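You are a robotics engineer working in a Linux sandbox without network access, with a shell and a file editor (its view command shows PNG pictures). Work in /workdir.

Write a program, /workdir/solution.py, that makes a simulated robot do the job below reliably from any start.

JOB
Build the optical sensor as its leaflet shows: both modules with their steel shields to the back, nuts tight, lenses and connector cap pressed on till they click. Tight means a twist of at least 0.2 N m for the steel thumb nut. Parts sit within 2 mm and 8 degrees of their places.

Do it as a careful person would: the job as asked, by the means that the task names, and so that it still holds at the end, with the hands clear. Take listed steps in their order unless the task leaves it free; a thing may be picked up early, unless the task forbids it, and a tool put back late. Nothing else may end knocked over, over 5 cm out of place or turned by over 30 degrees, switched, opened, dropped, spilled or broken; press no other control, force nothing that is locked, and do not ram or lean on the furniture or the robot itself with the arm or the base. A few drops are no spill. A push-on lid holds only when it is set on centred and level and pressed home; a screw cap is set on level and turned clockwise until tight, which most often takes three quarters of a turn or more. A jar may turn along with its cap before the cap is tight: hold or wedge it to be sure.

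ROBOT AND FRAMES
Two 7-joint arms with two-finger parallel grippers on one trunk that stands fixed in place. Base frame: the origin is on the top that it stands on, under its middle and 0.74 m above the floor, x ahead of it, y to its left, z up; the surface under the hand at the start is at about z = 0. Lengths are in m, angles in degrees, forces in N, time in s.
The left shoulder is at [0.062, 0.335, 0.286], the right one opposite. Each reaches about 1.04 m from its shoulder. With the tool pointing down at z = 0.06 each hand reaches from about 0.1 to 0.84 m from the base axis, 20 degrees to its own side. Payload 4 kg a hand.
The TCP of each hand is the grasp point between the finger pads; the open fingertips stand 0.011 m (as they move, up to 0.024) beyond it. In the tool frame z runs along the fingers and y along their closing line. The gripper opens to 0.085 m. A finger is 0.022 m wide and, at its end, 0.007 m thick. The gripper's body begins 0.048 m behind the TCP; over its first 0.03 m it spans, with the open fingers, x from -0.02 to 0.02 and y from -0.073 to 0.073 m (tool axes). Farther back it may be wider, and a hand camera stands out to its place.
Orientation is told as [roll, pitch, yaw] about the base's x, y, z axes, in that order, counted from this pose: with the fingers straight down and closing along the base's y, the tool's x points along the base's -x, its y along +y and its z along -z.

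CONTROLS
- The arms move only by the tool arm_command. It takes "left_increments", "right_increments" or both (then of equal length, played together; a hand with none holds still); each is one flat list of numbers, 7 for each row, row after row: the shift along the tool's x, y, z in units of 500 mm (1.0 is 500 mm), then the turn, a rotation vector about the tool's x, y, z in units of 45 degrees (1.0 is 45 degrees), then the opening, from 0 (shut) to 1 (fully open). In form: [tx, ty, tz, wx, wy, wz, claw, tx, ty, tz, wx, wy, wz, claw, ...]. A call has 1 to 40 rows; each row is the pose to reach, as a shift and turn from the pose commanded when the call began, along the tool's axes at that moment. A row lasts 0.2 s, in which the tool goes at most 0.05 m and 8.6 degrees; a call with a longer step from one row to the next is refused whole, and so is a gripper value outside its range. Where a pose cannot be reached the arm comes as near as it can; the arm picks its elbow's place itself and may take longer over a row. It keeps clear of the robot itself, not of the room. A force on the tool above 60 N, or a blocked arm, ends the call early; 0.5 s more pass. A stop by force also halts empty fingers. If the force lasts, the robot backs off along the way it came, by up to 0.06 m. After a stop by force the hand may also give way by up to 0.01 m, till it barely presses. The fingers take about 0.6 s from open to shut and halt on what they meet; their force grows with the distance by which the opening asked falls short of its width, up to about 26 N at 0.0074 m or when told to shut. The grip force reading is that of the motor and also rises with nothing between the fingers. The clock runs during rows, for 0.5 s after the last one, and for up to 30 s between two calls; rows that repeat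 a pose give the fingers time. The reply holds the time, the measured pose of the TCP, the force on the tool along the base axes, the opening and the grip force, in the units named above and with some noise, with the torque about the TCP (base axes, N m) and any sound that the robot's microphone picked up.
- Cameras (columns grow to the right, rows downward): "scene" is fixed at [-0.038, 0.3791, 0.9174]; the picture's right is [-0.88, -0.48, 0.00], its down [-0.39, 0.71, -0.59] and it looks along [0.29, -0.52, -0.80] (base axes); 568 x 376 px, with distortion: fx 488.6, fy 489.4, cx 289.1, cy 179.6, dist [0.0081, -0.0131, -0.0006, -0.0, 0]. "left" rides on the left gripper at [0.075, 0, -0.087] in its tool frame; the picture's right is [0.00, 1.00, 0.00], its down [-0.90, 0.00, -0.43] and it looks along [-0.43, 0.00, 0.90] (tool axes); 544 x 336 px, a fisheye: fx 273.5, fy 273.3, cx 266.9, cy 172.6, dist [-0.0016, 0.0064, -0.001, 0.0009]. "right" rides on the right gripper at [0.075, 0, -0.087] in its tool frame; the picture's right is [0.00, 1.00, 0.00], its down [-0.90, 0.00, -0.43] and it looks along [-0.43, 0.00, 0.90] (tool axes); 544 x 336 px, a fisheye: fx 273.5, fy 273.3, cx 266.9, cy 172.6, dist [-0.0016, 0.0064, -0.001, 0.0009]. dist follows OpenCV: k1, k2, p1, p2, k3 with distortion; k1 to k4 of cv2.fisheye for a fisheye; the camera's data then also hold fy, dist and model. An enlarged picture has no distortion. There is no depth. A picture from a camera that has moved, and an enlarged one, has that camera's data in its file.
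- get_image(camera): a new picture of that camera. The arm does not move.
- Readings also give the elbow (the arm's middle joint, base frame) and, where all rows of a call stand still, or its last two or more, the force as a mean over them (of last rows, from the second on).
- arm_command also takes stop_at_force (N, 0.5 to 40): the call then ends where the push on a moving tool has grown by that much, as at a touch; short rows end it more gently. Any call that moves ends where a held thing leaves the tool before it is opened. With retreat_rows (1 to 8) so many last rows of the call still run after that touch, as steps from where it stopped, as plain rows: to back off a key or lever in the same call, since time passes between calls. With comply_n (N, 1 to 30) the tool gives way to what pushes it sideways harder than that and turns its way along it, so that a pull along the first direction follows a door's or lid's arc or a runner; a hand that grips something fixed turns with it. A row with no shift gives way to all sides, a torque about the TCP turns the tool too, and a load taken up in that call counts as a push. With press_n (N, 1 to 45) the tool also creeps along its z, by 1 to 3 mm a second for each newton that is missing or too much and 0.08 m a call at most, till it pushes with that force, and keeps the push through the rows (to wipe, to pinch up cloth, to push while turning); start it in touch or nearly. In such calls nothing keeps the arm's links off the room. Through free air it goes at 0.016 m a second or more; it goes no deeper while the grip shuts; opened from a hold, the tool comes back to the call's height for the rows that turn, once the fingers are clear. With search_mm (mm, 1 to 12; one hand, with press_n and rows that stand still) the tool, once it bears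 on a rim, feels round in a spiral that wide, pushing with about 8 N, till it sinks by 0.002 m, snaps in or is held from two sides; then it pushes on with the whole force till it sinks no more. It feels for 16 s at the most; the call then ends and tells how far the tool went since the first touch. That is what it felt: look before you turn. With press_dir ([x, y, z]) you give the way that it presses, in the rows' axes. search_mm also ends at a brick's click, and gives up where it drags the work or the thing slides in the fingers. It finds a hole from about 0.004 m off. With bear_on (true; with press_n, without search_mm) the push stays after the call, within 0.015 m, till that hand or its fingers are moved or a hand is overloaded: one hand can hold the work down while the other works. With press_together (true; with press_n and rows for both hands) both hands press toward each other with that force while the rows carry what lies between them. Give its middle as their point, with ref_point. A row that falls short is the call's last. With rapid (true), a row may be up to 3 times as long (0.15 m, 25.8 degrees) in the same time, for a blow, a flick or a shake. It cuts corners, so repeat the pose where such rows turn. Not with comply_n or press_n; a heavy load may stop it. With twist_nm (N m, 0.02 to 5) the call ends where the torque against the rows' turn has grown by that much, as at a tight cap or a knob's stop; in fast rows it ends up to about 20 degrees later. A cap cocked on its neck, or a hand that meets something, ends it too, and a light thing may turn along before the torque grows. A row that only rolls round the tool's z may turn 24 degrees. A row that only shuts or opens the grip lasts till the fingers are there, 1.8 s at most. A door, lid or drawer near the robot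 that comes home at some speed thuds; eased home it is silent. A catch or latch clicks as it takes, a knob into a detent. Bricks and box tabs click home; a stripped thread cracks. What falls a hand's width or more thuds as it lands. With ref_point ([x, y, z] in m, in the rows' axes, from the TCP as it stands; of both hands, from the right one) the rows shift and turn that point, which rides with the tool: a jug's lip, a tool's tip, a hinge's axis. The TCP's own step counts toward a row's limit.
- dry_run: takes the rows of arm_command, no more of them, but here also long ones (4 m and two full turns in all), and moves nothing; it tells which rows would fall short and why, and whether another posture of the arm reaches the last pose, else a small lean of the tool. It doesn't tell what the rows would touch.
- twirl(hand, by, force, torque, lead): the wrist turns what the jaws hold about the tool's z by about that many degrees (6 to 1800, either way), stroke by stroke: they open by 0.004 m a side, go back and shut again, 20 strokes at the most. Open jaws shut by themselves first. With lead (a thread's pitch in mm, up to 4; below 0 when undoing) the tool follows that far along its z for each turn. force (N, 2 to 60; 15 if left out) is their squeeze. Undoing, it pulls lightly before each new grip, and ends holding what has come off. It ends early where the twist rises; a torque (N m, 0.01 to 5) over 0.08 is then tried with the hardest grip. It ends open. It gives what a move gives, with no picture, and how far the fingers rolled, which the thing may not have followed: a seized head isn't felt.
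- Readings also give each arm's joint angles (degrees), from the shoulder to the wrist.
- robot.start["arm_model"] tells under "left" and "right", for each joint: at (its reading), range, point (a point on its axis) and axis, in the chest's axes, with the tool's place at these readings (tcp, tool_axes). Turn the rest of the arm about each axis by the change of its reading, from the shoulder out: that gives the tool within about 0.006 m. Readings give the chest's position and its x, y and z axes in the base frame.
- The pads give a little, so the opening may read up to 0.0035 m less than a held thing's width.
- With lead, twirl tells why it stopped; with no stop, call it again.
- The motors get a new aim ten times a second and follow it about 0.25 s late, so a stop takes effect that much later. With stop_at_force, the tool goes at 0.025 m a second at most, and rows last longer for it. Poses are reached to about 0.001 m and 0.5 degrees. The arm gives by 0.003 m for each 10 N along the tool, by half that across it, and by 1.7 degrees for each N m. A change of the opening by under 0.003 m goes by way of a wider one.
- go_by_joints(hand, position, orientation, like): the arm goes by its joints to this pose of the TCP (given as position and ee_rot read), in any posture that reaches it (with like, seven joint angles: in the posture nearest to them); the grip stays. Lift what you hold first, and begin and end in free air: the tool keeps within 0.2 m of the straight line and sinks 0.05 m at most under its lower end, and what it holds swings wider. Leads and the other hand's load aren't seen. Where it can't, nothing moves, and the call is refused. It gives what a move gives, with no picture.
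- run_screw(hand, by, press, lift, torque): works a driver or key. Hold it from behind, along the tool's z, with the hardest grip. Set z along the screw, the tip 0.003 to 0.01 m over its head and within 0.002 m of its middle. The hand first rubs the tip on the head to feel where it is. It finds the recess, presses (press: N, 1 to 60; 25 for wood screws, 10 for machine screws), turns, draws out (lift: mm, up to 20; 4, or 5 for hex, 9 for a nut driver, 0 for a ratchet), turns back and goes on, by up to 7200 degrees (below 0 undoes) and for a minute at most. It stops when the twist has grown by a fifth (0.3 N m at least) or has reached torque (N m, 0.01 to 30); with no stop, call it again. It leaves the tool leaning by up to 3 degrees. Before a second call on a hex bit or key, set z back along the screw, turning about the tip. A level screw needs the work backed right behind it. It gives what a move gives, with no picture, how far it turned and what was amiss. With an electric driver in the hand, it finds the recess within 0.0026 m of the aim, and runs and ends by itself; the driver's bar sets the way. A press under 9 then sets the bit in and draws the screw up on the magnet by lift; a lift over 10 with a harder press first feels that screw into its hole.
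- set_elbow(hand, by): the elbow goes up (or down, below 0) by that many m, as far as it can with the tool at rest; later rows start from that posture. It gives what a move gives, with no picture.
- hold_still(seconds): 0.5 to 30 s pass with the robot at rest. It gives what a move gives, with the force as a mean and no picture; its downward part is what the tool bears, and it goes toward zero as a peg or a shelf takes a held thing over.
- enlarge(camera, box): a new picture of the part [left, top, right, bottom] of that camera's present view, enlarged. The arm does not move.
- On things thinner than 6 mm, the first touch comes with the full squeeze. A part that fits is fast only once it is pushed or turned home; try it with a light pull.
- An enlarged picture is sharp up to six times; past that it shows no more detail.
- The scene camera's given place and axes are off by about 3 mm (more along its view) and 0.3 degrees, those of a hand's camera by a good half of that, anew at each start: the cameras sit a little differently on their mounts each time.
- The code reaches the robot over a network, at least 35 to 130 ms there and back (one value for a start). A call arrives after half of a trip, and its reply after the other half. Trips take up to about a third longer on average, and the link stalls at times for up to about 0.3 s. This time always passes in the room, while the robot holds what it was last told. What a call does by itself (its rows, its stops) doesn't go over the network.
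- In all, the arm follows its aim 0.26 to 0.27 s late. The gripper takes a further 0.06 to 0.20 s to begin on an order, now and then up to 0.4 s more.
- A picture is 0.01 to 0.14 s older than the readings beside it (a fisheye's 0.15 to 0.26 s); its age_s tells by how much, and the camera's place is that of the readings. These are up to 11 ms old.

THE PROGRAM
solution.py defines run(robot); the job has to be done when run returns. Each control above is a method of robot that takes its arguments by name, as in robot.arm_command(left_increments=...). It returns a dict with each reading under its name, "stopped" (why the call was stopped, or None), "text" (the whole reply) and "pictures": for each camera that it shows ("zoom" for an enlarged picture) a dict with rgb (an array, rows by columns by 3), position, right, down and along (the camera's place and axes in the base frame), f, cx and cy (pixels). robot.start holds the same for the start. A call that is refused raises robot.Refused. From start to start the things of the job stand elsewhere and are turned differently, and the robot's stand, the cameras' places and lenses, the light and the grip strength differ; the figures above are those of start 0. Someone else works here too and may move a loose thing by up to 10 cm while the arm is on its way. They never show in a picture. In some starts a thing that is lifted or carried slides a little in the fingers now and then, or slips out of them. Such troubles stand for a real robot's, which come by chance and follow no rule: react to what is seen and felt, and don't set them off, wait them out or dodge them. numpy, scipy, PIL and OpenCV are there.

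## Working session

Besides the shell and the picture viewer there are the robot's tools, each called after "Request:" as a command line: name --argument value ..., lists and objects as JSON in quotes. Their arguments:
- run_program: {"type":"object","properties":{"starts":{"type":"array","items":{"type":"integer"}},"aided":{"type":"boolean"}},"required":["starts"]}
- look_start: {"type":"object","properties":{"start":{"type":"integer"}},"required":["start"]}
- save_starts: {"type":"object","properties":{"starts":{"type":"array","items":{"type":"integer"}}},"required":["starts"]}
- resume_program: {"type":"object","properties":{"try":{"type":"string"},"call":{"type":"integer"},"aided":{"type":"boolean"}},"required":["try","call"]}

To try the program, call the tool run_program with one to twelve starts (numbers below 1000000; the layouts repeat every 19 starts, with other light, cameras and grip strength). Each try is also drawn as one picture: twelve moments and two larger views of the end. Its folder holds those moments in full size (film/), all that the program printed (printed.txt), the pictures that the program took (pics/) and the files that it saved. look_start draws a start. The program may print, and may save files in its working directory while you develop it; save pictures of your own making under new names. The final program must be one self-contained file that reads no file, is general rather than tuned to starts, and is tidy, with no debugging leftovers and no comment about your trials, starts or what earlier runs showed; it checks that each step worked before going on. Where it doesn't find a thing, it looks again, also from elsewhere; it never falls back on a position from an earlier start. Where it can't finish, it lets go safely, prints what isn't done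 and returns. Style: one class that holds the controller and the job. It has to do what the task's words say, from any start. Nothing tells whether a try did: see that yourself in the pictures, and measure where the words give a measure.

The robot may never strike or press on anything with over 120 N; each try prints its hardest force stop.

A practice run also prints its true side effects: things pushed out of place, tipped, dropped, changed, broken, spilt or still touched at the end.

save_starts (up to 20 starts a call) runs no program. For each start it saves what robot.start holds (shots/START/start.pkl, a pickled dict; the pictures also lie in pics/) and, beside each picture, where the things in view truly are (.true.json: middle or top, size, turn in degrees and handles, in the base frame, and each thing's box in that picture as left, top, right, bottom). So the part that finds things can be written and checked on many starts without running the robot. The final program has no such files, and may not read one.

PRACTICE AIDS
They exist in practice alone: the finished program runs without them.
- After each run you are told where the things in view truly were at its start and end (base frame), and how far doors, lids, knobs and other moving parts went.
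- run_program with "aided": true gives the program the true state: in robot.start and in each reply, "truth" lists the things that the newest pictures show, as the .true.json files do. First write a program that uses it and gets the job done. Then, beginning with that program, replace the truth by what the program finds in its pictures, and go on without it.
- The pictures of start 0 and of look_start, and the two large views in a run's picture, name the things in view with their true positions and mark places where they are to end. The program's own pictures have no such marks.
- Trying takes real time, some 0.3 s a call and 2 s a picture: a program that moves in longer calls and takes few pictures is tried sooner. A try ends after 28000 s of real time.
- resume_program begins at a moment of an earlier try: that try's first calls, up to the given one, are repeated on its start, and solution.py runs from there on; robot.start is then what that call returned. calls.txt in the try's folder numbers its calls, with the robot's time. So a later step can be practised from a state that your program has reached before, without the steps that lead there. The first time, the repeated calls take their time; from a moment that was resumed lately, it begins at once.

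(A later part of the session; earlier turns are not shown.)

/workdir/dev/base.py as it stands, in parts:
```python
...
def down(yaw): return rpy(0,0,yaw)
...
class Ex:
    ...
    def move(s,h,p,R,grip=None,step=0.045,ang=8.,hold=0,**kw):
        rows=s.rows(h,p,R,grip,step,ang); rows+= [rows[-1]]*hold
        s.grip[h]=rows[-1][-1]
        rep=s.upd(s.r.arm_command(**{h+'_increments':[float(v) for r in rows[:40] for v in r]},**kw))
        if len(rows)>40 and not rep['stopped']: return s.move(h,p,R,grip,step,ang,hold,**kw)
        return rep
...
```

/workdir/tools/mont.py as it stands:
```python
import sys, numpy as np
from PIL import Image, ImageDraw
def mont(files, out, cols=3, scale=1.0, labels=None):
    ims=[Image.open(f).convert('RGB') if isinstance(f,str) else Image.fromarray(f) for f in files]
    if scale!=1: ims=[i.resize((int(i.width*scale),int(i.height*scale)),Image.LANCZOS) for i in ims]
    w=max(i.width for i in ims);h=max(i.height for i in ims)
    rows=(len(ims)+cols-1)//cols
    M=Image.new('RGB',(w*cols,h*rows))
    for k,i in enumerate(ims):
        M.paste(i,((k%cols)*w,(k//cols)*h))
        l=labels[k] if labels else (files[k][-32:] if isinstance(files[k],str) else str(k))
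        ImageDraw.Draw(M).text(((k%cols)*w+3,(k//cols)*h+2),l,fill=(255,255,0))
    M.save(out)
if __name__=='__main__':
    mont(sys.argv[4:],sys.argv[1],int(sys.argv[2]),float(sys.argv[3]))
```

View /workdir/out/m1.png

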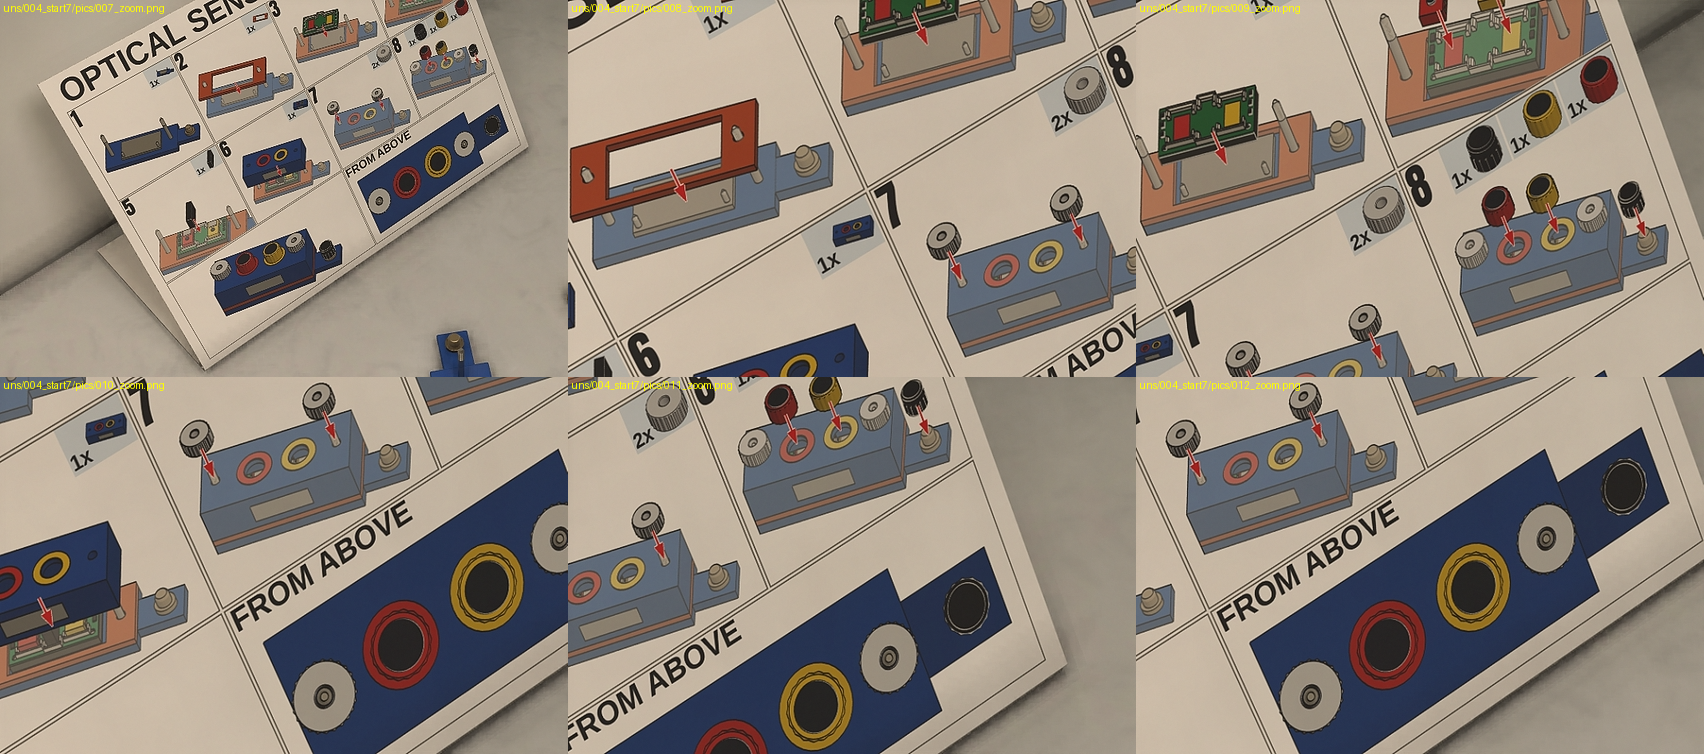

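View /workdir/out/m2.png

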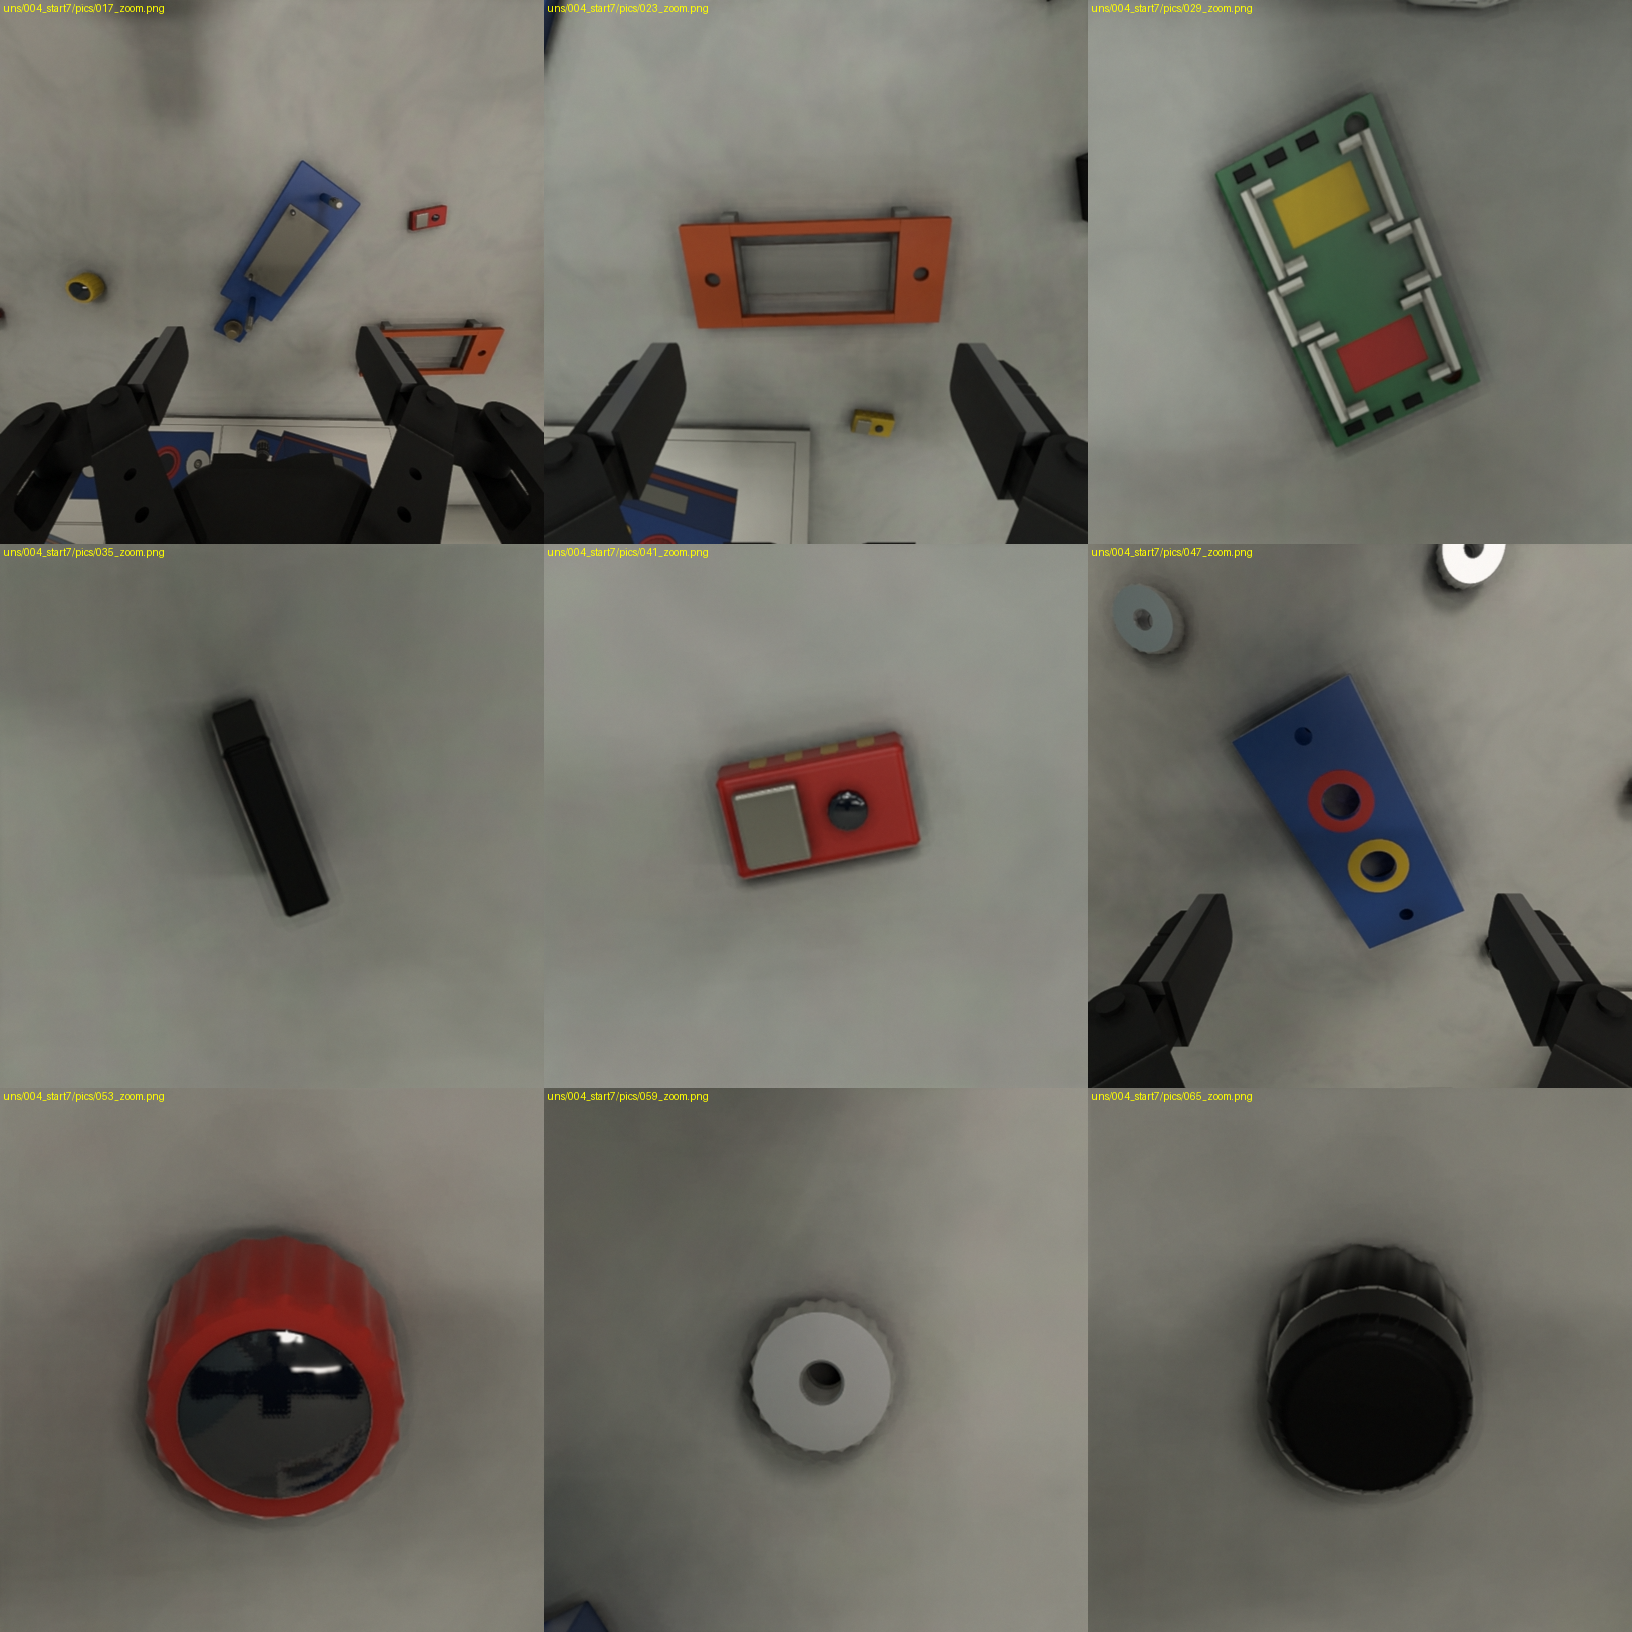

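```bash
cd /workdir; python3 tools/mont.py out/m1.png 3 1 shots/{10,11,12,13,14,15,16,17,18}/pics/000_scene.png
python3 - <<'E'
import json,pickle,numpy as np
np.set_printoptions(precision=4,suppress=True,linewidth=200)
for s in range(19):
    st=pickle.load(open(f'shots/{s}/start.pkl','rb'))
    p=st['pictures']
    print(s,[ (c,p[c]['rgb'].shape[:2],p[c]['f'],p[c]['model']) for c in p], st['left_joint angles'],st['right_joint angles'],st['arm_model']['left']['point'][0],st['arm_model']['right']['point'][0])
    from scipy.spatial.transform import Rotation as Rot
    for h in ('left','right'):
        R=Rot.from_euler('xyz',st[h+'_ee_rot'],degrees=True).as_matrix()@np.diag([-1.,1,-1])
        print('    ',h,R.T@(p[h]['position']-st[h+'_position']),R.T@p[h]['along'],R.T@p[h]['right'],end='')
    print()
E
```

```text
0 [('scene', (376, 568), 488.6, 'radial'), ('right', (336, 544), 273.5, 'fisheye'), ('left', (336, 544), 273.5, 'fisheye')] [20.0, 37.1, -21.5, 58.1, 12.8, 86.9, 141.8] [-45.7, 37.2, -87.1, 91.0, 37.2, 87.4, 137.3] [0.06, 0.33, -0.1283] [0.06, -0.33, -0.1283]
     left [ 0.0746 -0.0002 -0.087 ] [-0.4301 -0.0012  0.9027] [-0.001   1.      0.0008]     right [ 0.0756  0.0004 -0.0867] [-0.4305 -0.0006  0.9026] [0.     1.     0.0007]
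1 [('scene', (376, 568), 429.9, 'radial'), ('right', (336, 544), 273.5, 'fisheye'), ('left', (336, 544), 273.5, 'fisheye')] [7.6, 23.0, -33.5, 82.1, 12.7, 78.7, 138.6] [-46.6, 38.9, -88.6, 93.3, 39.0, 86.5, 135.7] [0.06, 0.33, -0.1283] [0.06, -0.33, -0.1283]
     left [ 0.0749  0.0006 -0.0866] [-0.43   -0.0012  0.9028] [0.0008 1.     0.0019]     right [ 0.0752 -0.0009 -0.0869] [-0.4308 -0.0011  0.9025] [0.0003 1.     0.0014]
2 [('scene', (376, 568), 381.3, 'radial'), ('right', (336, 544), 273.5, 'fisheye'), ('left', (336, 544), 273.5, 'fisheye')] [35.2, 42.7, -2.6, 45.1, 1.8, 92.1, 142.9] [12.4, 12.4, 41.0, 98.7, -8.5, 72.0, -149.5] [0.06, 0.33, -0.1283] [0.06, -0.33, -0.1283]
     left [ 0.0754 -0.0007 -0.0864] [-0.433  -0.0016  0.9014] [-0.0016  1.      0.0009]     right [ 0.0749  0.0012 -0.0869] [-0.433  -0.0013  0.9014] [-0.0019  1.      0.0005]
3 [('scene', (376, 568), 422.6, 'radial'), ('right', (336, 544), 273.5, 'fisheye'), ('left', (336, 544), 273.5, 'fisheye')] [21.0, 37.1, -19.8, 58.2, 11.8, 86.5, 142.2] [48.9, 22.2, 76.8, 93.3, -21.8, 81.9, -150.0] [0.06, 0.33, -0.1283] [0.06, -0.33, -0.1283]
     left [ 0.0751  0.0009 -0.0869] [-0.43   -0.0016  0.9028] [-0.001   1.      0.0013]     right [ 0.075  -0.0008 -0.0869] [-0.4289 -0.0018  0.9033] [-0.0011  1.      0.0015]
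4 [('scene', (376, 568), 481.6, 'radial'), ('right', (336, 544), 273.5, 'fisheye'), ('left', (336, 544), 273.5, 'fisheye')] [20.2, 37.7, -21.7, 59.6, 13.2, 84.8, 141.1] [42.0, 29.7, 66.4, 92.0, -27.8, 76.7, -151.9] [0.06, 0.33, -0.1283] [0.06, -0.33, -0.1283]
     left [ 0.0747  0.0006 -0.0863] [-0.4297  0.0001  0.903 ] [-0.0015  1.     -0.0008]     right [ 0.0754 -0.0009 -0.0866] [-0.4299  0.0003  0.9029] [-0.0013  1.     -0.001 ]
5 [('scene', (376, 568), 499.0, 'radial'), ('right', (336, 544), 273.5, 'fisheye'), ('left', (336, 544), 273.5, 'fisheye')] [12.6, 35.7, -26.6, 70.3, 15.6, 77.4, 141.8] [25.6, 23.0, 58.6, 101.7, -21.3, 67.3, -140.6] [0.06, 0.33, -0.1283] [0.06, -0.33, -0.1283]
     left [ 0.0756  0.0007 -0.0863] [-0.4309  0.      0.9023] [-0.0006  1.     -0.0004]     right [ 0.0747 -0.0007 -0.0867] [-0.4314  0.0007  0.9021] [ 0.0005  1.     -0.0006]
6 [('scene', (376, 568), 439.4, 'radial'), ('right', (336, 544), 273.5, 'fisheye'), ('left', (336, 544), 273.5, 'fisheye')] [112.3, -44.5, 75.4, 97.4, 42.9, 94.7, 142.0] [48.0, 24.9, -0.9, 81.6, 0.4, 73.5, 131.0] [0.06, 0.33, -0.1283] [0.06, -0.33, -0.1283]
     left [ 0.0748  0.0006 -0.0869] [-0.4291  0.0003  0.9033] [-0.0007  1.     -0.0008]     right [ 0.0753 -0.0008 -0.0868] [-0.4295  0.0007  0.9031] [-0.0008  1.     -0.0011]
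7 [('scene', (376, 568), 523.6, 'radial'), ('right', (336, 544), 273.5, 'fisheye'), ('left', (336, 544), 273.5, 'fisheye')] [108.0, -37.4, 73.3, 99.0, 35.6, 92.7, 143.3] [45.6, 21.8, -0.1, 87.1, 0.0, 71.0, 134.3] [0.06, 0.33, -0.1283] [0.06, -0.33, -0.1283]
     left [ 0.0746 -0.0005 -0.0866] [-0.4286  0.0004  0.9035] [0.002  1.     0.0005]     right [ 0.0754  0.0004 -0.0867] [-0.4293  0.001   0.9031] [0.0025 1.     0.    ]
8 [('scene', (376, 568), 444.6, 'radial'), ('right', (336, 544), 273.5, 'fisheye'), ('left', (336, 544), 273.5, 'fisheye')] [28.6, 41.7, -15.0, 50.5, 9.9, 88.8, 139.9] [1.9, 13.5, 36.2, 97.4, -8.3, 71.8, -143.8] [0.06, 0.33, -0.1283] [0.06, -0.33, -0.1283]
     left [ 0.0756  0.0008 -0.0866] [-0.4293 -0.0004  0.9031] [-0.0007  1.      0.0001]     right [ 0.0742 -0.0006 -0.0867] [-0.4296 -0.0001  0.903 ] [-0.0004  1.     -0.0001]
9 [('scene', (376, 568), 523.6, 'radial'), ('right', (336, 544), 273.5, 'fisheye'), ('left', (336, 544), 273.5, 'fisheye')] [52.5, 24.1, 8.4, 88.3, -3.7, 67.9, 136.6] [31.3, 26.4, 64.9, 87.6, -24.0, 81.3, -145.0] [0.06, 0.33, -0.1283] [0.06, -0.33, -0.1283]
     left [ 0.075  -0.0006 -0.0865] [-0.4301  0.0006  0.9028] [ 0.0003  1.     -0.0005]     right [ 0.0754  0.0012 -0.0867] [-0.4294  0.0004  0.9031] [ 0.001  1.    -0.   ]
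10 [('scene', (376, 568), 472.2, 'radial'), ('right', (336, 544), 273.5, 'fisheye'), ('left', (336, 544), 273.5, 'fisheye')] [40.2, 31.1, 74.4, 87.8, -30.0, 83.9, -144.7] [8.8, 24.7, -31.9, 87.0, 13.4, 72.2, 137.5] [0.06, 0.33, -0.1283] [0.06, -0.33, -0.1283]
     left [ 0.0756 -0.0001 -0.0868] [-0.4321  0.0005  0.9018] [0.0014 1.     0.0002]     right [ 0.0744  0.0002 -0.087 ] [-0.4318  0.0003  0.9019] [ 0.0001  1.     -0.0002]
11 [('scene', (376, 568), 523.6, 'radial'), ('right', (336, 544), 273.5, 'fisheye'), ('left', (336, 544), 273.5, 'fisheye')] [-1.1, 17.7, -36.3, 84.4, 10.5, 81.3, 144.5] [-48.0, 43.9, -90.2, 99.9, 44.4, 82.9, 130.9] [0.06, 0.33, -0.1283] [0.06, -0.33, -0.1283]
     left [ 0.0743 -0.0001 -0.087 ] [-0.4304  0.      0.9026] [-0.0015  1.     -0.0007]     right [ 0.0759 -0.     -0.0869] [-0.4308  0.0007  0.9024] [-0.0011  1.     -0.0012]
12 [('scene', (376, 568), 341.2, 'radial'), ('right', (336, 544), 273.5, 'fisheye'), ('left', (336, 544), 273.5, 'fisheye')] [19.5, 22.3, -19.6, 73.7, 7.3, 85.3, 141.7] [19.7, 26.6, 48.3, 91.8, -20.7, 71.0, -147.6] [0.06, 0.33, -0.1283] [0.06, -0.33, -0.1283]
     left [ 0.0754  0.0004 -0.0866] [-0.4292 -0.002   0.9032] [-0.0023  1.      0.0011]     right [ 0.0746  0.     -0.0868] [-0.4294 -0.0021  0.9031] [-0.0026  1.      0.0011]
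13 [('scene', (376, 568), 297.1, 'radial'), ('right', (336, 544), 273.5, 'fisheye'), ('left', (336, 544), 273.5, 'fisheye')] [54.2, 26.7, 5.8, 78.1, -2.7, 75.3, 131.7] [-16.6, 24.3, 30.2, 78.6, -12.1, 80.3, -133.5] [0.06, 0.33, -0.1283] [0.06, -0.33, -0.1283]
     left [ 0.0755  0.0006 -0.0867] [-0.4307 -0.0015  0.9025] [-0.0018  1.      0.0009]     right [ 0.0745  0.     -0.0868] [-0.4305 -0.0014  0.9026] [-0.0013  1.      0.0009]
14 [('scene', (376, 568), 472.9, 'radial'), ('right', (336, 544), 273.5, 'fisheye'), ('left', (336, 544), 273.5, 'fisheye')] [5.5, 27.5, 36.7, 80.0, -16.4, 77.9, -148.5] [17.0, 22.7, -21.8, 79.7, 8.4, 79.2, 141.1] [0.06, 0.33, -0.1283] [0.06, -0.33, -0.1283]
     left [ 0.0746  0.001  -0.0863] [-0.4324  0.0005  0.9017] [-0.0004  1.     -0.0008]     right [ 0.0767 -0.0008 -0.086 ] [-0.4329  0.0008  0.9014] [ 0.0002  1.     -0.0007]
15 [('scene', (376, 568), 422.4, 'radial'), ('right', (336, 544), 273.5, 'fisheye'), ('left', (336, 544), 273.5, 'fisheye')] [-34.8, 34.7, -70.7, 93.6, 33.6, 76.1, 138.9] [1.2, 23.0, -37.5, 91.0, 14.5, 71.0, 138.7] [0.06, 0.33, -0.1283] [0.06, -0.33, -0.1283]
     left [ 0.075   0.0006 -0.0866] [-0.4305  0.0014  0.9026] [ 0.0012  1.     -0.001 ]     right [ 0.0752 -0.0007 -0.0868] [-0.43    0.0012  0.9028] [ 0.0008  1.     -0.001 ]
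16 [('scene', (376, 568), 401.4, 'radial'), ('right', (336, 544), 273.5, 'fisheye'), ('left', (336, 544), 273.5, 'fisheye')] [34.2, 27.8, 62.1, 83.1, -24.5, 83.6, -152.2] [12.0, 36.0, -28.1, 69.9, 16.4, 77.9, 141.1] [0.06, 0.33, -0.1283] [0.06, -0.33, -0.1283]
     left [ 0.0752  0.0006 -0.0864] [-0.4313 -0.0007  0.9023] [-0.0005  1.      0.0006]     right [ 0.0751 -0.0012 -0.0863] [-0.4316  0.0001  0.902 ] [-0.0005  1.     -0.0002]
17 [('scene', (376, 568), 435.5, 'radial'), ('right', (336, 544), 273.5, 'fisheye'), ('left', (336, 544), 273.5, 'fisheye')] [32.2, 38.7, 68.9, 86.0, -36.3, 80.2, -141.3] [-1.5, 19.8, -38.5, 87.2, 12.5, 77.3, 141.9] [0.06, 0.33, -0.1283] [0.06, -0.33, -0.1283]
     left [ 0.0746  0.0005 -0.0863] [-0.4297  0.0003  0.903 ] [-0.0002  1.     -0.0004]     right [ 0.0758 -0.0006 -0.0866] [-0.431  -0.0003  0.9023] [0.0005 1.     0.0007]
18 [('scene', (376, 568), 481.9, 'radial'), ('right', (336, 544), 273.5, 'fisheye'), ('left', (336, 544), 273.5, 'fisheye')] [48.7, 28.4, -3.8, 80.2, 1.9, 71.5, 127.5] [-20.3, 10.8, 20.7, 87.6, -3.8, 82.3, -138.9] [0.06, 0.33, -0.1283] [0.06, -0.33, -0.1283]
     left [ 0.0755  0.0007 -0.0868] [-0.4309 -0.0005  0.9024] [-0.0015  1.     -0.0002]     right [ 0.0747 -0.0005 -0.0865] [-0.431  -0.0002  0.9024] [-0.0015  1.     -0.0005]
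```

View /workdir/out/m1.png

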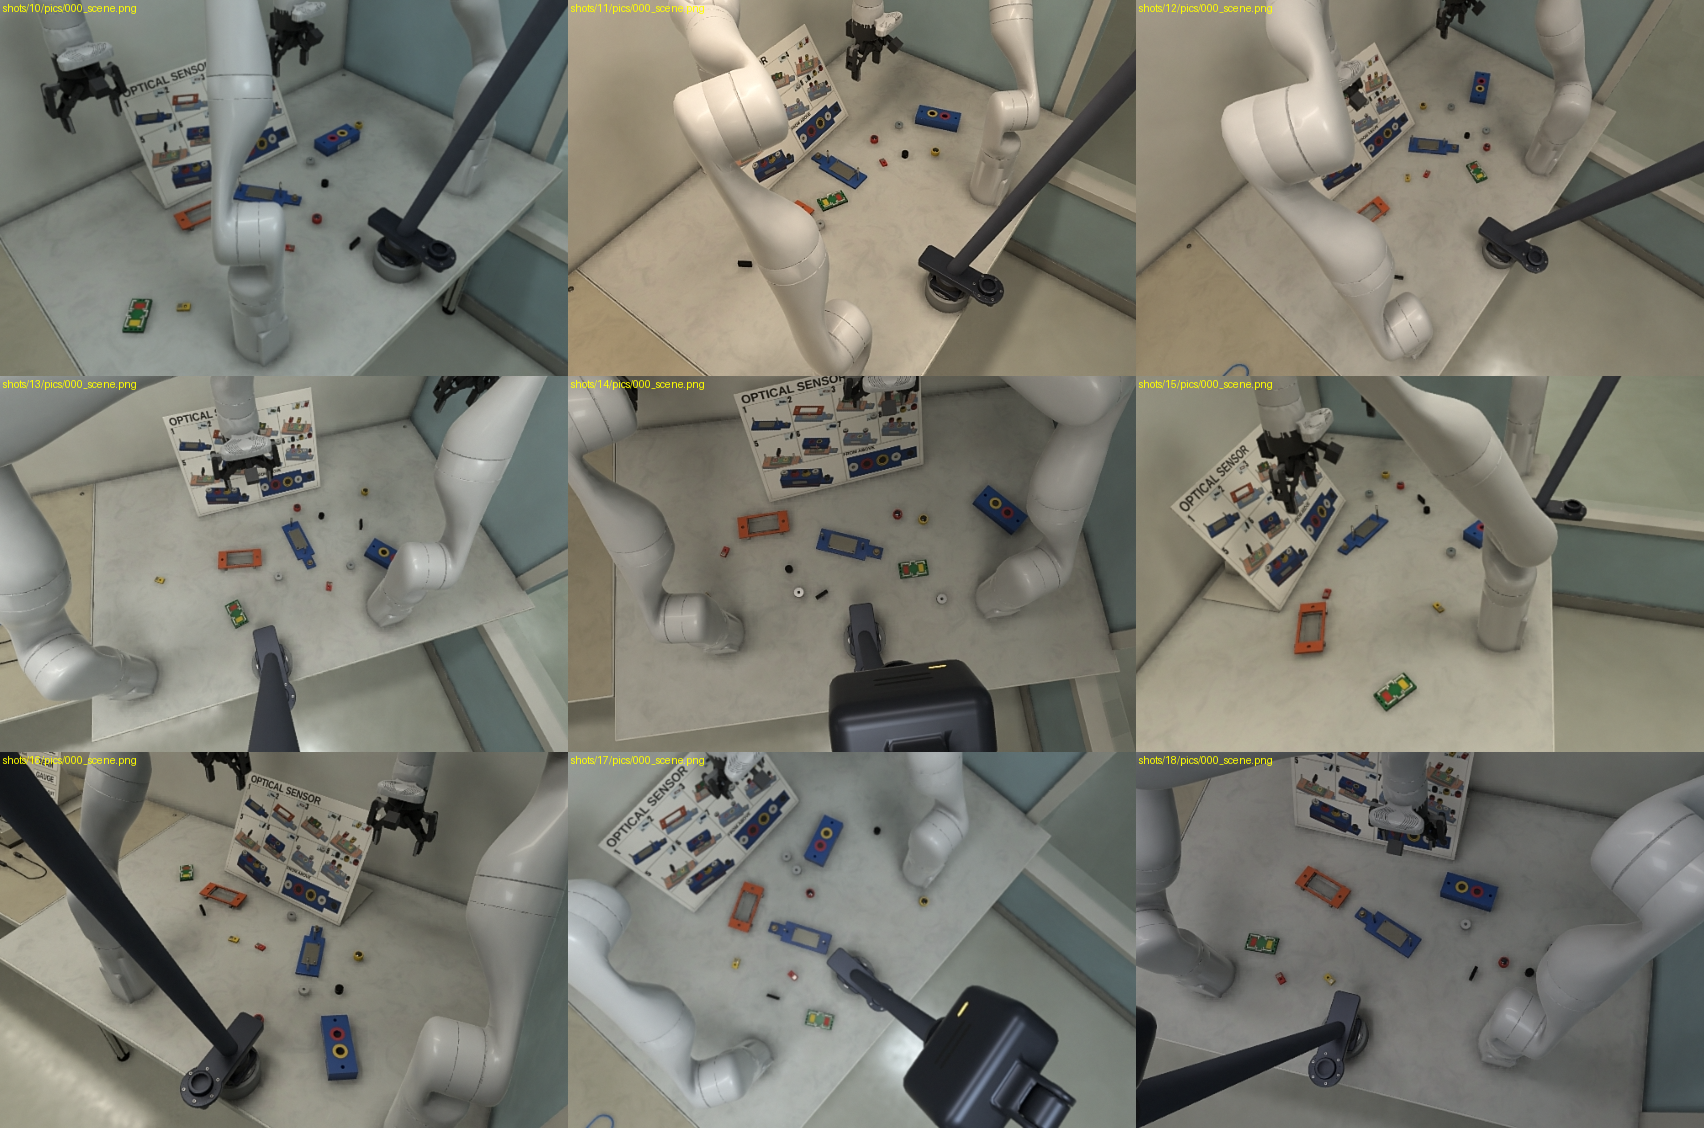

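```bash
cd /workdir; python3 - <<'E'
import pickle,numpy as np
np.set_printoptions(precision=4,suppress=True,linewidth=200)
for l in pickle.load(open('runs/004_start7/e1.pkl','rb')):
    p,R=l['pose']; z=l['pic']
    print(l['tag'],l['hand'],R.T@(z['position']-p),R.T@z['along'],R.T@z['right'],l['joints'])
E
python3 - <<'E'
import pickle,numpy as np
np.set_printoptions(precision=4,suppress=True,linewidth=200)
from scipy.spatial.transform import Rotation as Rot
for s in (0,7,17):
  st=pickle.load(open(f'/workdir/shots/{s}/start.pkl','rb'))
  for h in ('left','right'):
    m=st['arm_model'][h]
    R=np.eye(3);t=np.zeros(3)
    # zero configuration
    P=np.array(m['point']);A=np.array(m['axis']);q=-np.radians(m['at'])
    pts=[];ax=[]
    for i in range(7):
        pts.append(R@P[i]+t);ax.append(R@A[i])
        Ri=Rot.from_rotvec(A[i]*q[i]).as_matrix(); t=t+R@(P[i]-Ri@P[i]);R=R@Ri
    print(s,h);print(np.c_[pts,ax]);print(R@m['tcp']+t,(R@np.array(m['tool_axes']).T).T, np.array(m['tcp'])+st['chest position']-st[h+'_position'])
E
```

```text
sensor base right [ 0.0758  0.0008 -0.0867] [-0.4297  0.0004  0.903 ] [ 0.0007  1.     -0.0001] [66.5, 29.6, 0.5, 106.5, 0.0, 44.0, 114.1]
orange gasket left [ 0.0747 -0.0004 -0.087 ] [-0.4294 -0.0003  0.9031] [0.001  1.     0.0008] [151.0, -35.1, 111.0, 134.6, 50.7, 43.7, 102.6]
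circuit board left [ 0.0749 -0.0004 -0.0868] [-0.4286 -0.0001  0.9035] [0.0006 1.     0.0003] [174.9, 15.3, 168.6, 140.6, -2.8, 54.4, 175.2]
light baffle left [ 0.0753 -0.0007 -0.0865] [-0.4308 -0.0001  0.9025] [0.0006 1.     0.0004] [172.7, 4.3, 170.5, 144.0, 1.1, 40.3, 176.6]
red emitter module left [ 0.0749 -0.0004 -0.0869] [-0.4296  0.0014  0.9031] [ 0.0023  1.     -0.0004] [175.1, -4.1, 130.2, 145.1, 5.6, 32.3, 130.5]
sensor hood right [ 0.0754  0.0008 -0.0872] [-0.4306 -0.0004  0.9025] [0.002  1.     0.0014] [120.9, -22.2, 122.0, 141.9, 38.1, 31.7, 149.5]
red lens barrel right [ 0.0755  0.0006 -0.087 ] [-0.4296  0.0016  0.903 ] [ 0.0025  1.     -0.0005] [38.6, 23.5, 14.2, 141.8, -21.2, 16.4, 174.8]
nut0 right [ 0.0752  0.0003 -0.087 ] [-0.4288  0.0008  0.9034] [0.0017 1.     0.    ] [38.8, -17.5, 19.8, 141.7, 7.3, 55.0, 156.0]
connector cap right [ 0.0755  0.0004 -0.0874] [-0.4305  0.001   0.9026] [ 0.0021  1.     -0.    ] [7.6, 28.8, -2.2, 127.1, 2.9, 24.1, 167.9]
0 left
[[ 0.06    0.33   -0.1283  0.      0.     -1.    ]
 [ 0.06    0.3353 -0.      0.0001  1.      0.    ]
 [ 0.06    0.3417  0.2104  0.      0.      1.    ]
 [ 0.06    0.3354  0.4207  0.      1.     -0.    ]
 [ 0.0599  0.329   0.6292 -0.      0.0001  1.    ]
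 [ 0.0599  0.3288  0.7352  0.0001  1.     -0.0001]
 [ 0.06    0.3287  0.9027  0.      0.0001  1.    ]]
[0.0599 0.3287 1.0447] [[-1.      0.0001  0.    ]
 [-0.0001 -1.      0.0001]
 [ 0.      0.0001  1.    ]] [0.0001 0.0003 0.0003]
0 right
[[ 0.06   -0.33   -0.1283  0.      0.      1.    ]
 [ 0.0601 -0.3354 -0.     -0.      1.      0.    ]
 [ 0.06   -0.3418  0.2103 -0.      0.     -1.    ]
 [ 0.0601 -0.3355  0.4208 -0.0001  1.      0.    ]
 [ 0.0601 -0.329   0.6292 -0.0001  0.     -1.0001]
 [ 0.0602 -0.3289  0.7351 -0.0001  1.      0.0001]
 [ 0.0602 -0.3287  0.9025 -0.0002 -0.     -1.    ]]
[ 0.0602 -0.3287  1.0446] [[-1.     -0.      0.0002]
 [ 0.     -1.      0.    ]
 [ 0.0002  0.      1.    ]] [0.0001 0.0003 0.    ]
7 left
[[ 0.06    0.33   -0.1283  0.      0.     -1.    ]
 [ 0.06    0.3354  0.      0.0001  1.      0.    ]
 [ 0.06    0.3417  0.2104 -0.      0.      1.    ]
 [ 0.06    0.3353  0.4208  0.      1.      0.    ]
 [ 0.06    0.329   0.6293 -0.0002 -0.      1.    ]
 [ 0.06    0.3288  0.7351 -0.      1.      0.    ]
 [ 0.0599  0.3286  0.9025 -0.     -0.      1.    ]]
[0.06   0.3286 1.0446] [[-1.     -0.0001 -0.    ]
 [ 0.0001 -1.     -0.    ]
 [-0.     -0.      1.    ]] [-0.0001  0.0002 -0.0001]
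7 right
[[ 0.06   -0.33   -0.1283  0.      0.      1.    ]
 [ 0.0599 -0.3354  0.      0.      1.      0.    ]
 [ 0.06   -0.3417  0.2104 -0.     -0.     -0.9999]
 [ 0.06   -0.3354  0.4208  0.      1.     -0.    ]
 [ 0.0599 -0.329   0.6292 -0.0001 -0.     -1.    ]
 [ 0.0599 -0.3288  0.7351  0.0001  1.     -0.0001]
 [ 0.06   -0.3286  0.9026 -0.0001 -0.0002 -1.    ]]
[ 0.06   -0.3286  1.0447] [[-1.      0.      0.0001]
 [-0.     -1.      0.0002]
 [ 0.0001  0.0002  1.    ]] [0.     0.0001 0.    ]
17 left
[[ 0.06    0.33   -0.1283  0.      0.     -1.    ]
 [ 0.0601  0.3354  0.      0.      1.      0.    ]
 [ 0.06    0.3417  0.2103  0.     -0.0001  1.    ]
 [ 0.06    0.3354  0.4207  0.      1.      0.    ]
 [ 0.06    0.329   0.6291 -0.     -0.0001  1.    ]
 [ 0.0601  0.3288  0.7351 -0.      1.      0.    ]
 [ 0.06    0.3286  0.9025 -0.0001 -0.0001  1.    ]]
[0.0601 0.3285 1.0446] [[-1.     -0.0001 -0.0001]
 [ 0.0001 -1.     -0.0001]
 [-0.0001 -0.0001  1.    ]] [-0.0002  0.0004  0.0001]
17 right
[[ 0.06   -0.33   -0.1283  0.      0.      1.    ]
 [ 0.06   -0.3354  0.      0.      1.      0.    ]
 [ 0.06   -0.3417  0.2104  0.     -0.     -1.    ]
 [ 0.06   -0.3353  0.4208  0.      1.     -0.    ]
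 [ 0.0599 -0.329   0.6292  0.0002 -0.0001 -1.    ]
 [ 0.0599 -0.3288  0.7351  0.0001  1.     -0.0001]
 [ 0.0599 -0.3286  0.9025  0.0001 -0.0001 -1.    ]]
[ 0.0598 -0.3287  1.0446] [[-1.      0.     -0.0001]
 [-0.     -1.      0.0001]
 [-0.0001  0.0001  1.    ]] [-0.0002  0.0003  0.0001]
```

```bash
cd /workdir; cat > dev/e2.py <<'E'
def run(robot):
    e=Ex(robot)
    def dry(h,p,R):
        rows=e.rows(h,p,R)[:40]
        try:
            t=time.time();r=robot.dry_run(**{h+'_increments':[float(v) for r in rows for v in r]}); print(h,p,len(rows),round(time.time()-t,2),{k:v for k,v in r.items()})
        except robot.Refused as x: print('refused',x)
    e.move('left',[0.35,0.4,0.35],down(0)); e.move('right',[0.35,-0.35,0.35],down(0))
    for box in ([200,100,568,376],[330,180,480,280]): robot.enlarge(camera='scene',box=box)
    dry('left',[0.35,0.4,0.02],down(0))
    dry('left',[0.0,0.0,0.2],down(0))
    dry('left',[0.1,0.0,0.02],down(-90))
    dry('left',[0.35,-0.35,0.3],down(0))
    dry('left',[0.15,0.3,0.02],down(0))
    dry('left',[-0.01,0.15,0.02],down(0))
    dry('left',[-0.01,-0.27,0.02],down(-90))
    dry('right',[-0.01,0.15,0.02],down(90))
    dry('right',[0.35,-0.35,0.35],down(170))
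    dry('right',[0.35,-0.35,0.35],down(-170))
    dry('right',[0.35,-0.35,-0.05],down(0))
    for a in (dict(position=[0.3,0,0.1],orientation=[0,0,-120]),dict(position=[0.,0,0.1],orientation=[0,0,0]),dict(position=[0.3,0.3,0.3],orientation=[0,0,0],like=[0,20,0,100,0,60,90]),dict(position=[0.2,0.2,0.2],orientation=[0,25,0])):
        try:
            t=time.time();r=robot.go_by_joints(hand='left',**a); print(time.time()-t,r['text'])
        except robot.Refused as x: print('refused',x)
    print(robot.start.keys())
E
cat dev/base.py dev/e2.py > solution.py
```

```text
(no output)
```

Request:
run_program --starts '[17]' --aided true

```text
start 17: the program ran to its end; ended at 26 s after 19 calls; force stops 0; side effects: none; picture: runs/005_start17/film.png
truly, at the start (base frame, m): sensor base middle [0.183, 0.019, 0.028], turned 24.0 degrees; orange gasket middle [0.34, 0.056, 0.013], turned -67.0 degrees; circuit board middle [-0.005, 0.147, 0.006], turned 29.0 degrees; light baffle middle [0.125, 0.183, 0.009], turned 113.0 degrees; sensor hood middle [0.305, -0.216, 0.015], turned -74.0 degrees; red emitter module middle [0.124, 0.109, 0.005], turned 88.0 degrees; yellow receiver module middle [0.259, 0.185, 0.005], turned -154.0 degrees; red lens barrel middle [0.237, -0.085, 0.009], turned 154.0 degrees; steel thumb nut middle [0.307, -0.107, 0.008], turned 63.0 degrees; yellow lens barrel middle [-0.007, -0.27, 0.009], turned -13.0 degrees; steel thumb nut middle [0.353, -0.117, 0.008], turned -170.0 degrees; connector cap middle [0.218, -0.335, 0.009], turned -60.0 degrees; sensor leaflet middle [0.532, -0.049, 0.133], turned -90.0 degrees; gasket rest middle [0.34, 0.056, 0.005], turned -67.0 degrees
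truly, at the end (base frame, m): sensor base middle [0.183, 0.019, 0.028], turned 24.0 degrees; orange gasket middle [0.34, 0.056, 0.013], turned -67.0 degrees; circuit board middle [-0.005, 0.147, 0.006], turned 29.0 degrees; light baffle middle [0.125, 0.183, 0.009], turned 113.0 degrees; sensor hood middle [0.305, -0.216, 0.015], turned -74.0 degrees; red emitter module middle [0.124, 0.109, 0.005], turned 88.0 degrees; yellow receiver module middle [0.259, 0.185, 0.005], turned -154.0 degrees; red lens barrel middle [0.237, -0.085, 0.009], turned 154.0 degrees; steel thumb nut middle [0.307, -0.107, 0.008], turned 63.0 degrees; yellow lens barrel middle [-0.007, -0.27, 0.009], turned -13.0 degrees; steel thumb nut middle [0.353, -0.117, 0.008], turned -170.0 degrees; connector cap middle [0.218, -0.335, 0.009], turned -60.0 degrees; gasket rest middle [0.34, 0.056, 0.005], turned -67.0 degrees; sensor leaflet middle [0.532, -0.049, 0.133], turned -90.0 degrees
, -0.7]
left_torque: [0.01, 0.03, 0.0]
left_gripper_width: 0.0852
left_finger_force: 0.1
left_joint angles: [87.7, 37.0, 49.8, 111.9, -37.3, 48.9, -77.8]
left_elbow: [0.0813, 0.0725, 0.6188]
right_position: [0.3489, -0.3498, 0.3495]
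right_ee_rot: [0.2, 0.0, -0.1]
right_contact_force: [0.0, -0.4, -0.1]
right_torque: [0.02, 0.0, 0.02]
right_gripper_width: 0.0851
right_finger_force: 0.1
right_joint angles: [-94.4, 10.9, -101.0, 100.0, 10.6, 82.2, 171.7]
right_elbow: [0.0424, -0.4037, 0.7002]
chest position: [-0.0001, 0.0001, 0.2859]
chest axes: [[1.0, 0.0, 0.0], [0.0, 1.0, 0.0], [0.0, 0.0, 1.0]]
refused it found no way there; nothing moved
4.791041851043701 t: 22.6
left_position: [0.3001, 0.3, 0.2998]
left_ee_rot: [-0.3, 0.0, 0.2]
left_contact_force: [-0.2, -0.1, 0.1]
left_torque: [0.01, -0.02, -0.01]
left_gripper_width: 0.0852
left_finger_force: 0.2
left_joint angles: [78.7, -19.3, 53.5, 116.5, 15.7, 75.7, 149.0]
left_elbow: [0.0402, 0.4636, 0.6837]
right_position: [0.3489, -0.3498, 0.3495]
right_ee_rot: [0.2, 0.0, -0.1]
right_contact_force: [0.3, 0.4, 0.0]
right_torque: [0.01, 0.02, 0.0]
right_gripper_width: 0.0851
right_finger_force: 0.1
right_joint angles: [-94.4, 10.9, -101.0, 100.0, 10.6, 82.2, 171.6]
right_elbow: [0.0424, -0.4037, 0.7002]
chest position: [-0.0001, 0.0001, 0.2859]
chest axes: [[1.0, 0.0, 0.0], [0.0, 1.0, 0.0], [0.0, 0.0, 1.0]]
1.936845064163208 t: 26.2
left_position: [0.1997, 0.2, 0.1998]
left_ee_rot: [0.1, 25.0, 0.1]
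left_contact_force: [-0.2, -1.2, -0.3]
left_torque: [0.02, 0.02, 0.03]
left_gripper_width: 0.0852
left_finger_force: 0.0
left_joint angles: [143.0, -30.5, 97.4, 125.6, 12.5, 68.5, 124.3]
left_elbow: [0.2354, 0.4478, 0.6535]
right_position: [0.3489, -0.3498, 0.3495]
right_ee_rot: [0.2, 0.0, -0.1]
right_contact_force: [0.0, -0.1, -0.2]
right_torque: [-0.01, 0.0, 0.02]
right_gripper_width: 0.0851
right_finger_force: 0.1
right_joint angles: [-94.4, 10.9, -101.0, 100.0, 10.6, 82.2, 171.6]
right_elbow: [0.0424, -0.4037, 0.7002]
chest position: [-0.0001, 0.0001, 0.2859]
chest axes: [[1.0, 0.0, 0.0], [0.0, 1.0, 0.0], [0.0, 0.0, 1.0]]
dict_keys(['stopped', 'text', 't', 'left_position', 'left_ee_rot', 'left_contact_force', 'left_torque', 'left_gripper_width', 'left_finger_force', 'left_joint angles', 'left_elbow', 'right_position', 'right_ee_rot', 'right_contact_force', 'right_torque', 'right_gripper_width', 'right_finger_force', 'right_joint angles', 'right_elbow', 'chest position', 'chest axes', 'truth', 'pictures', 'arm_model'])
```

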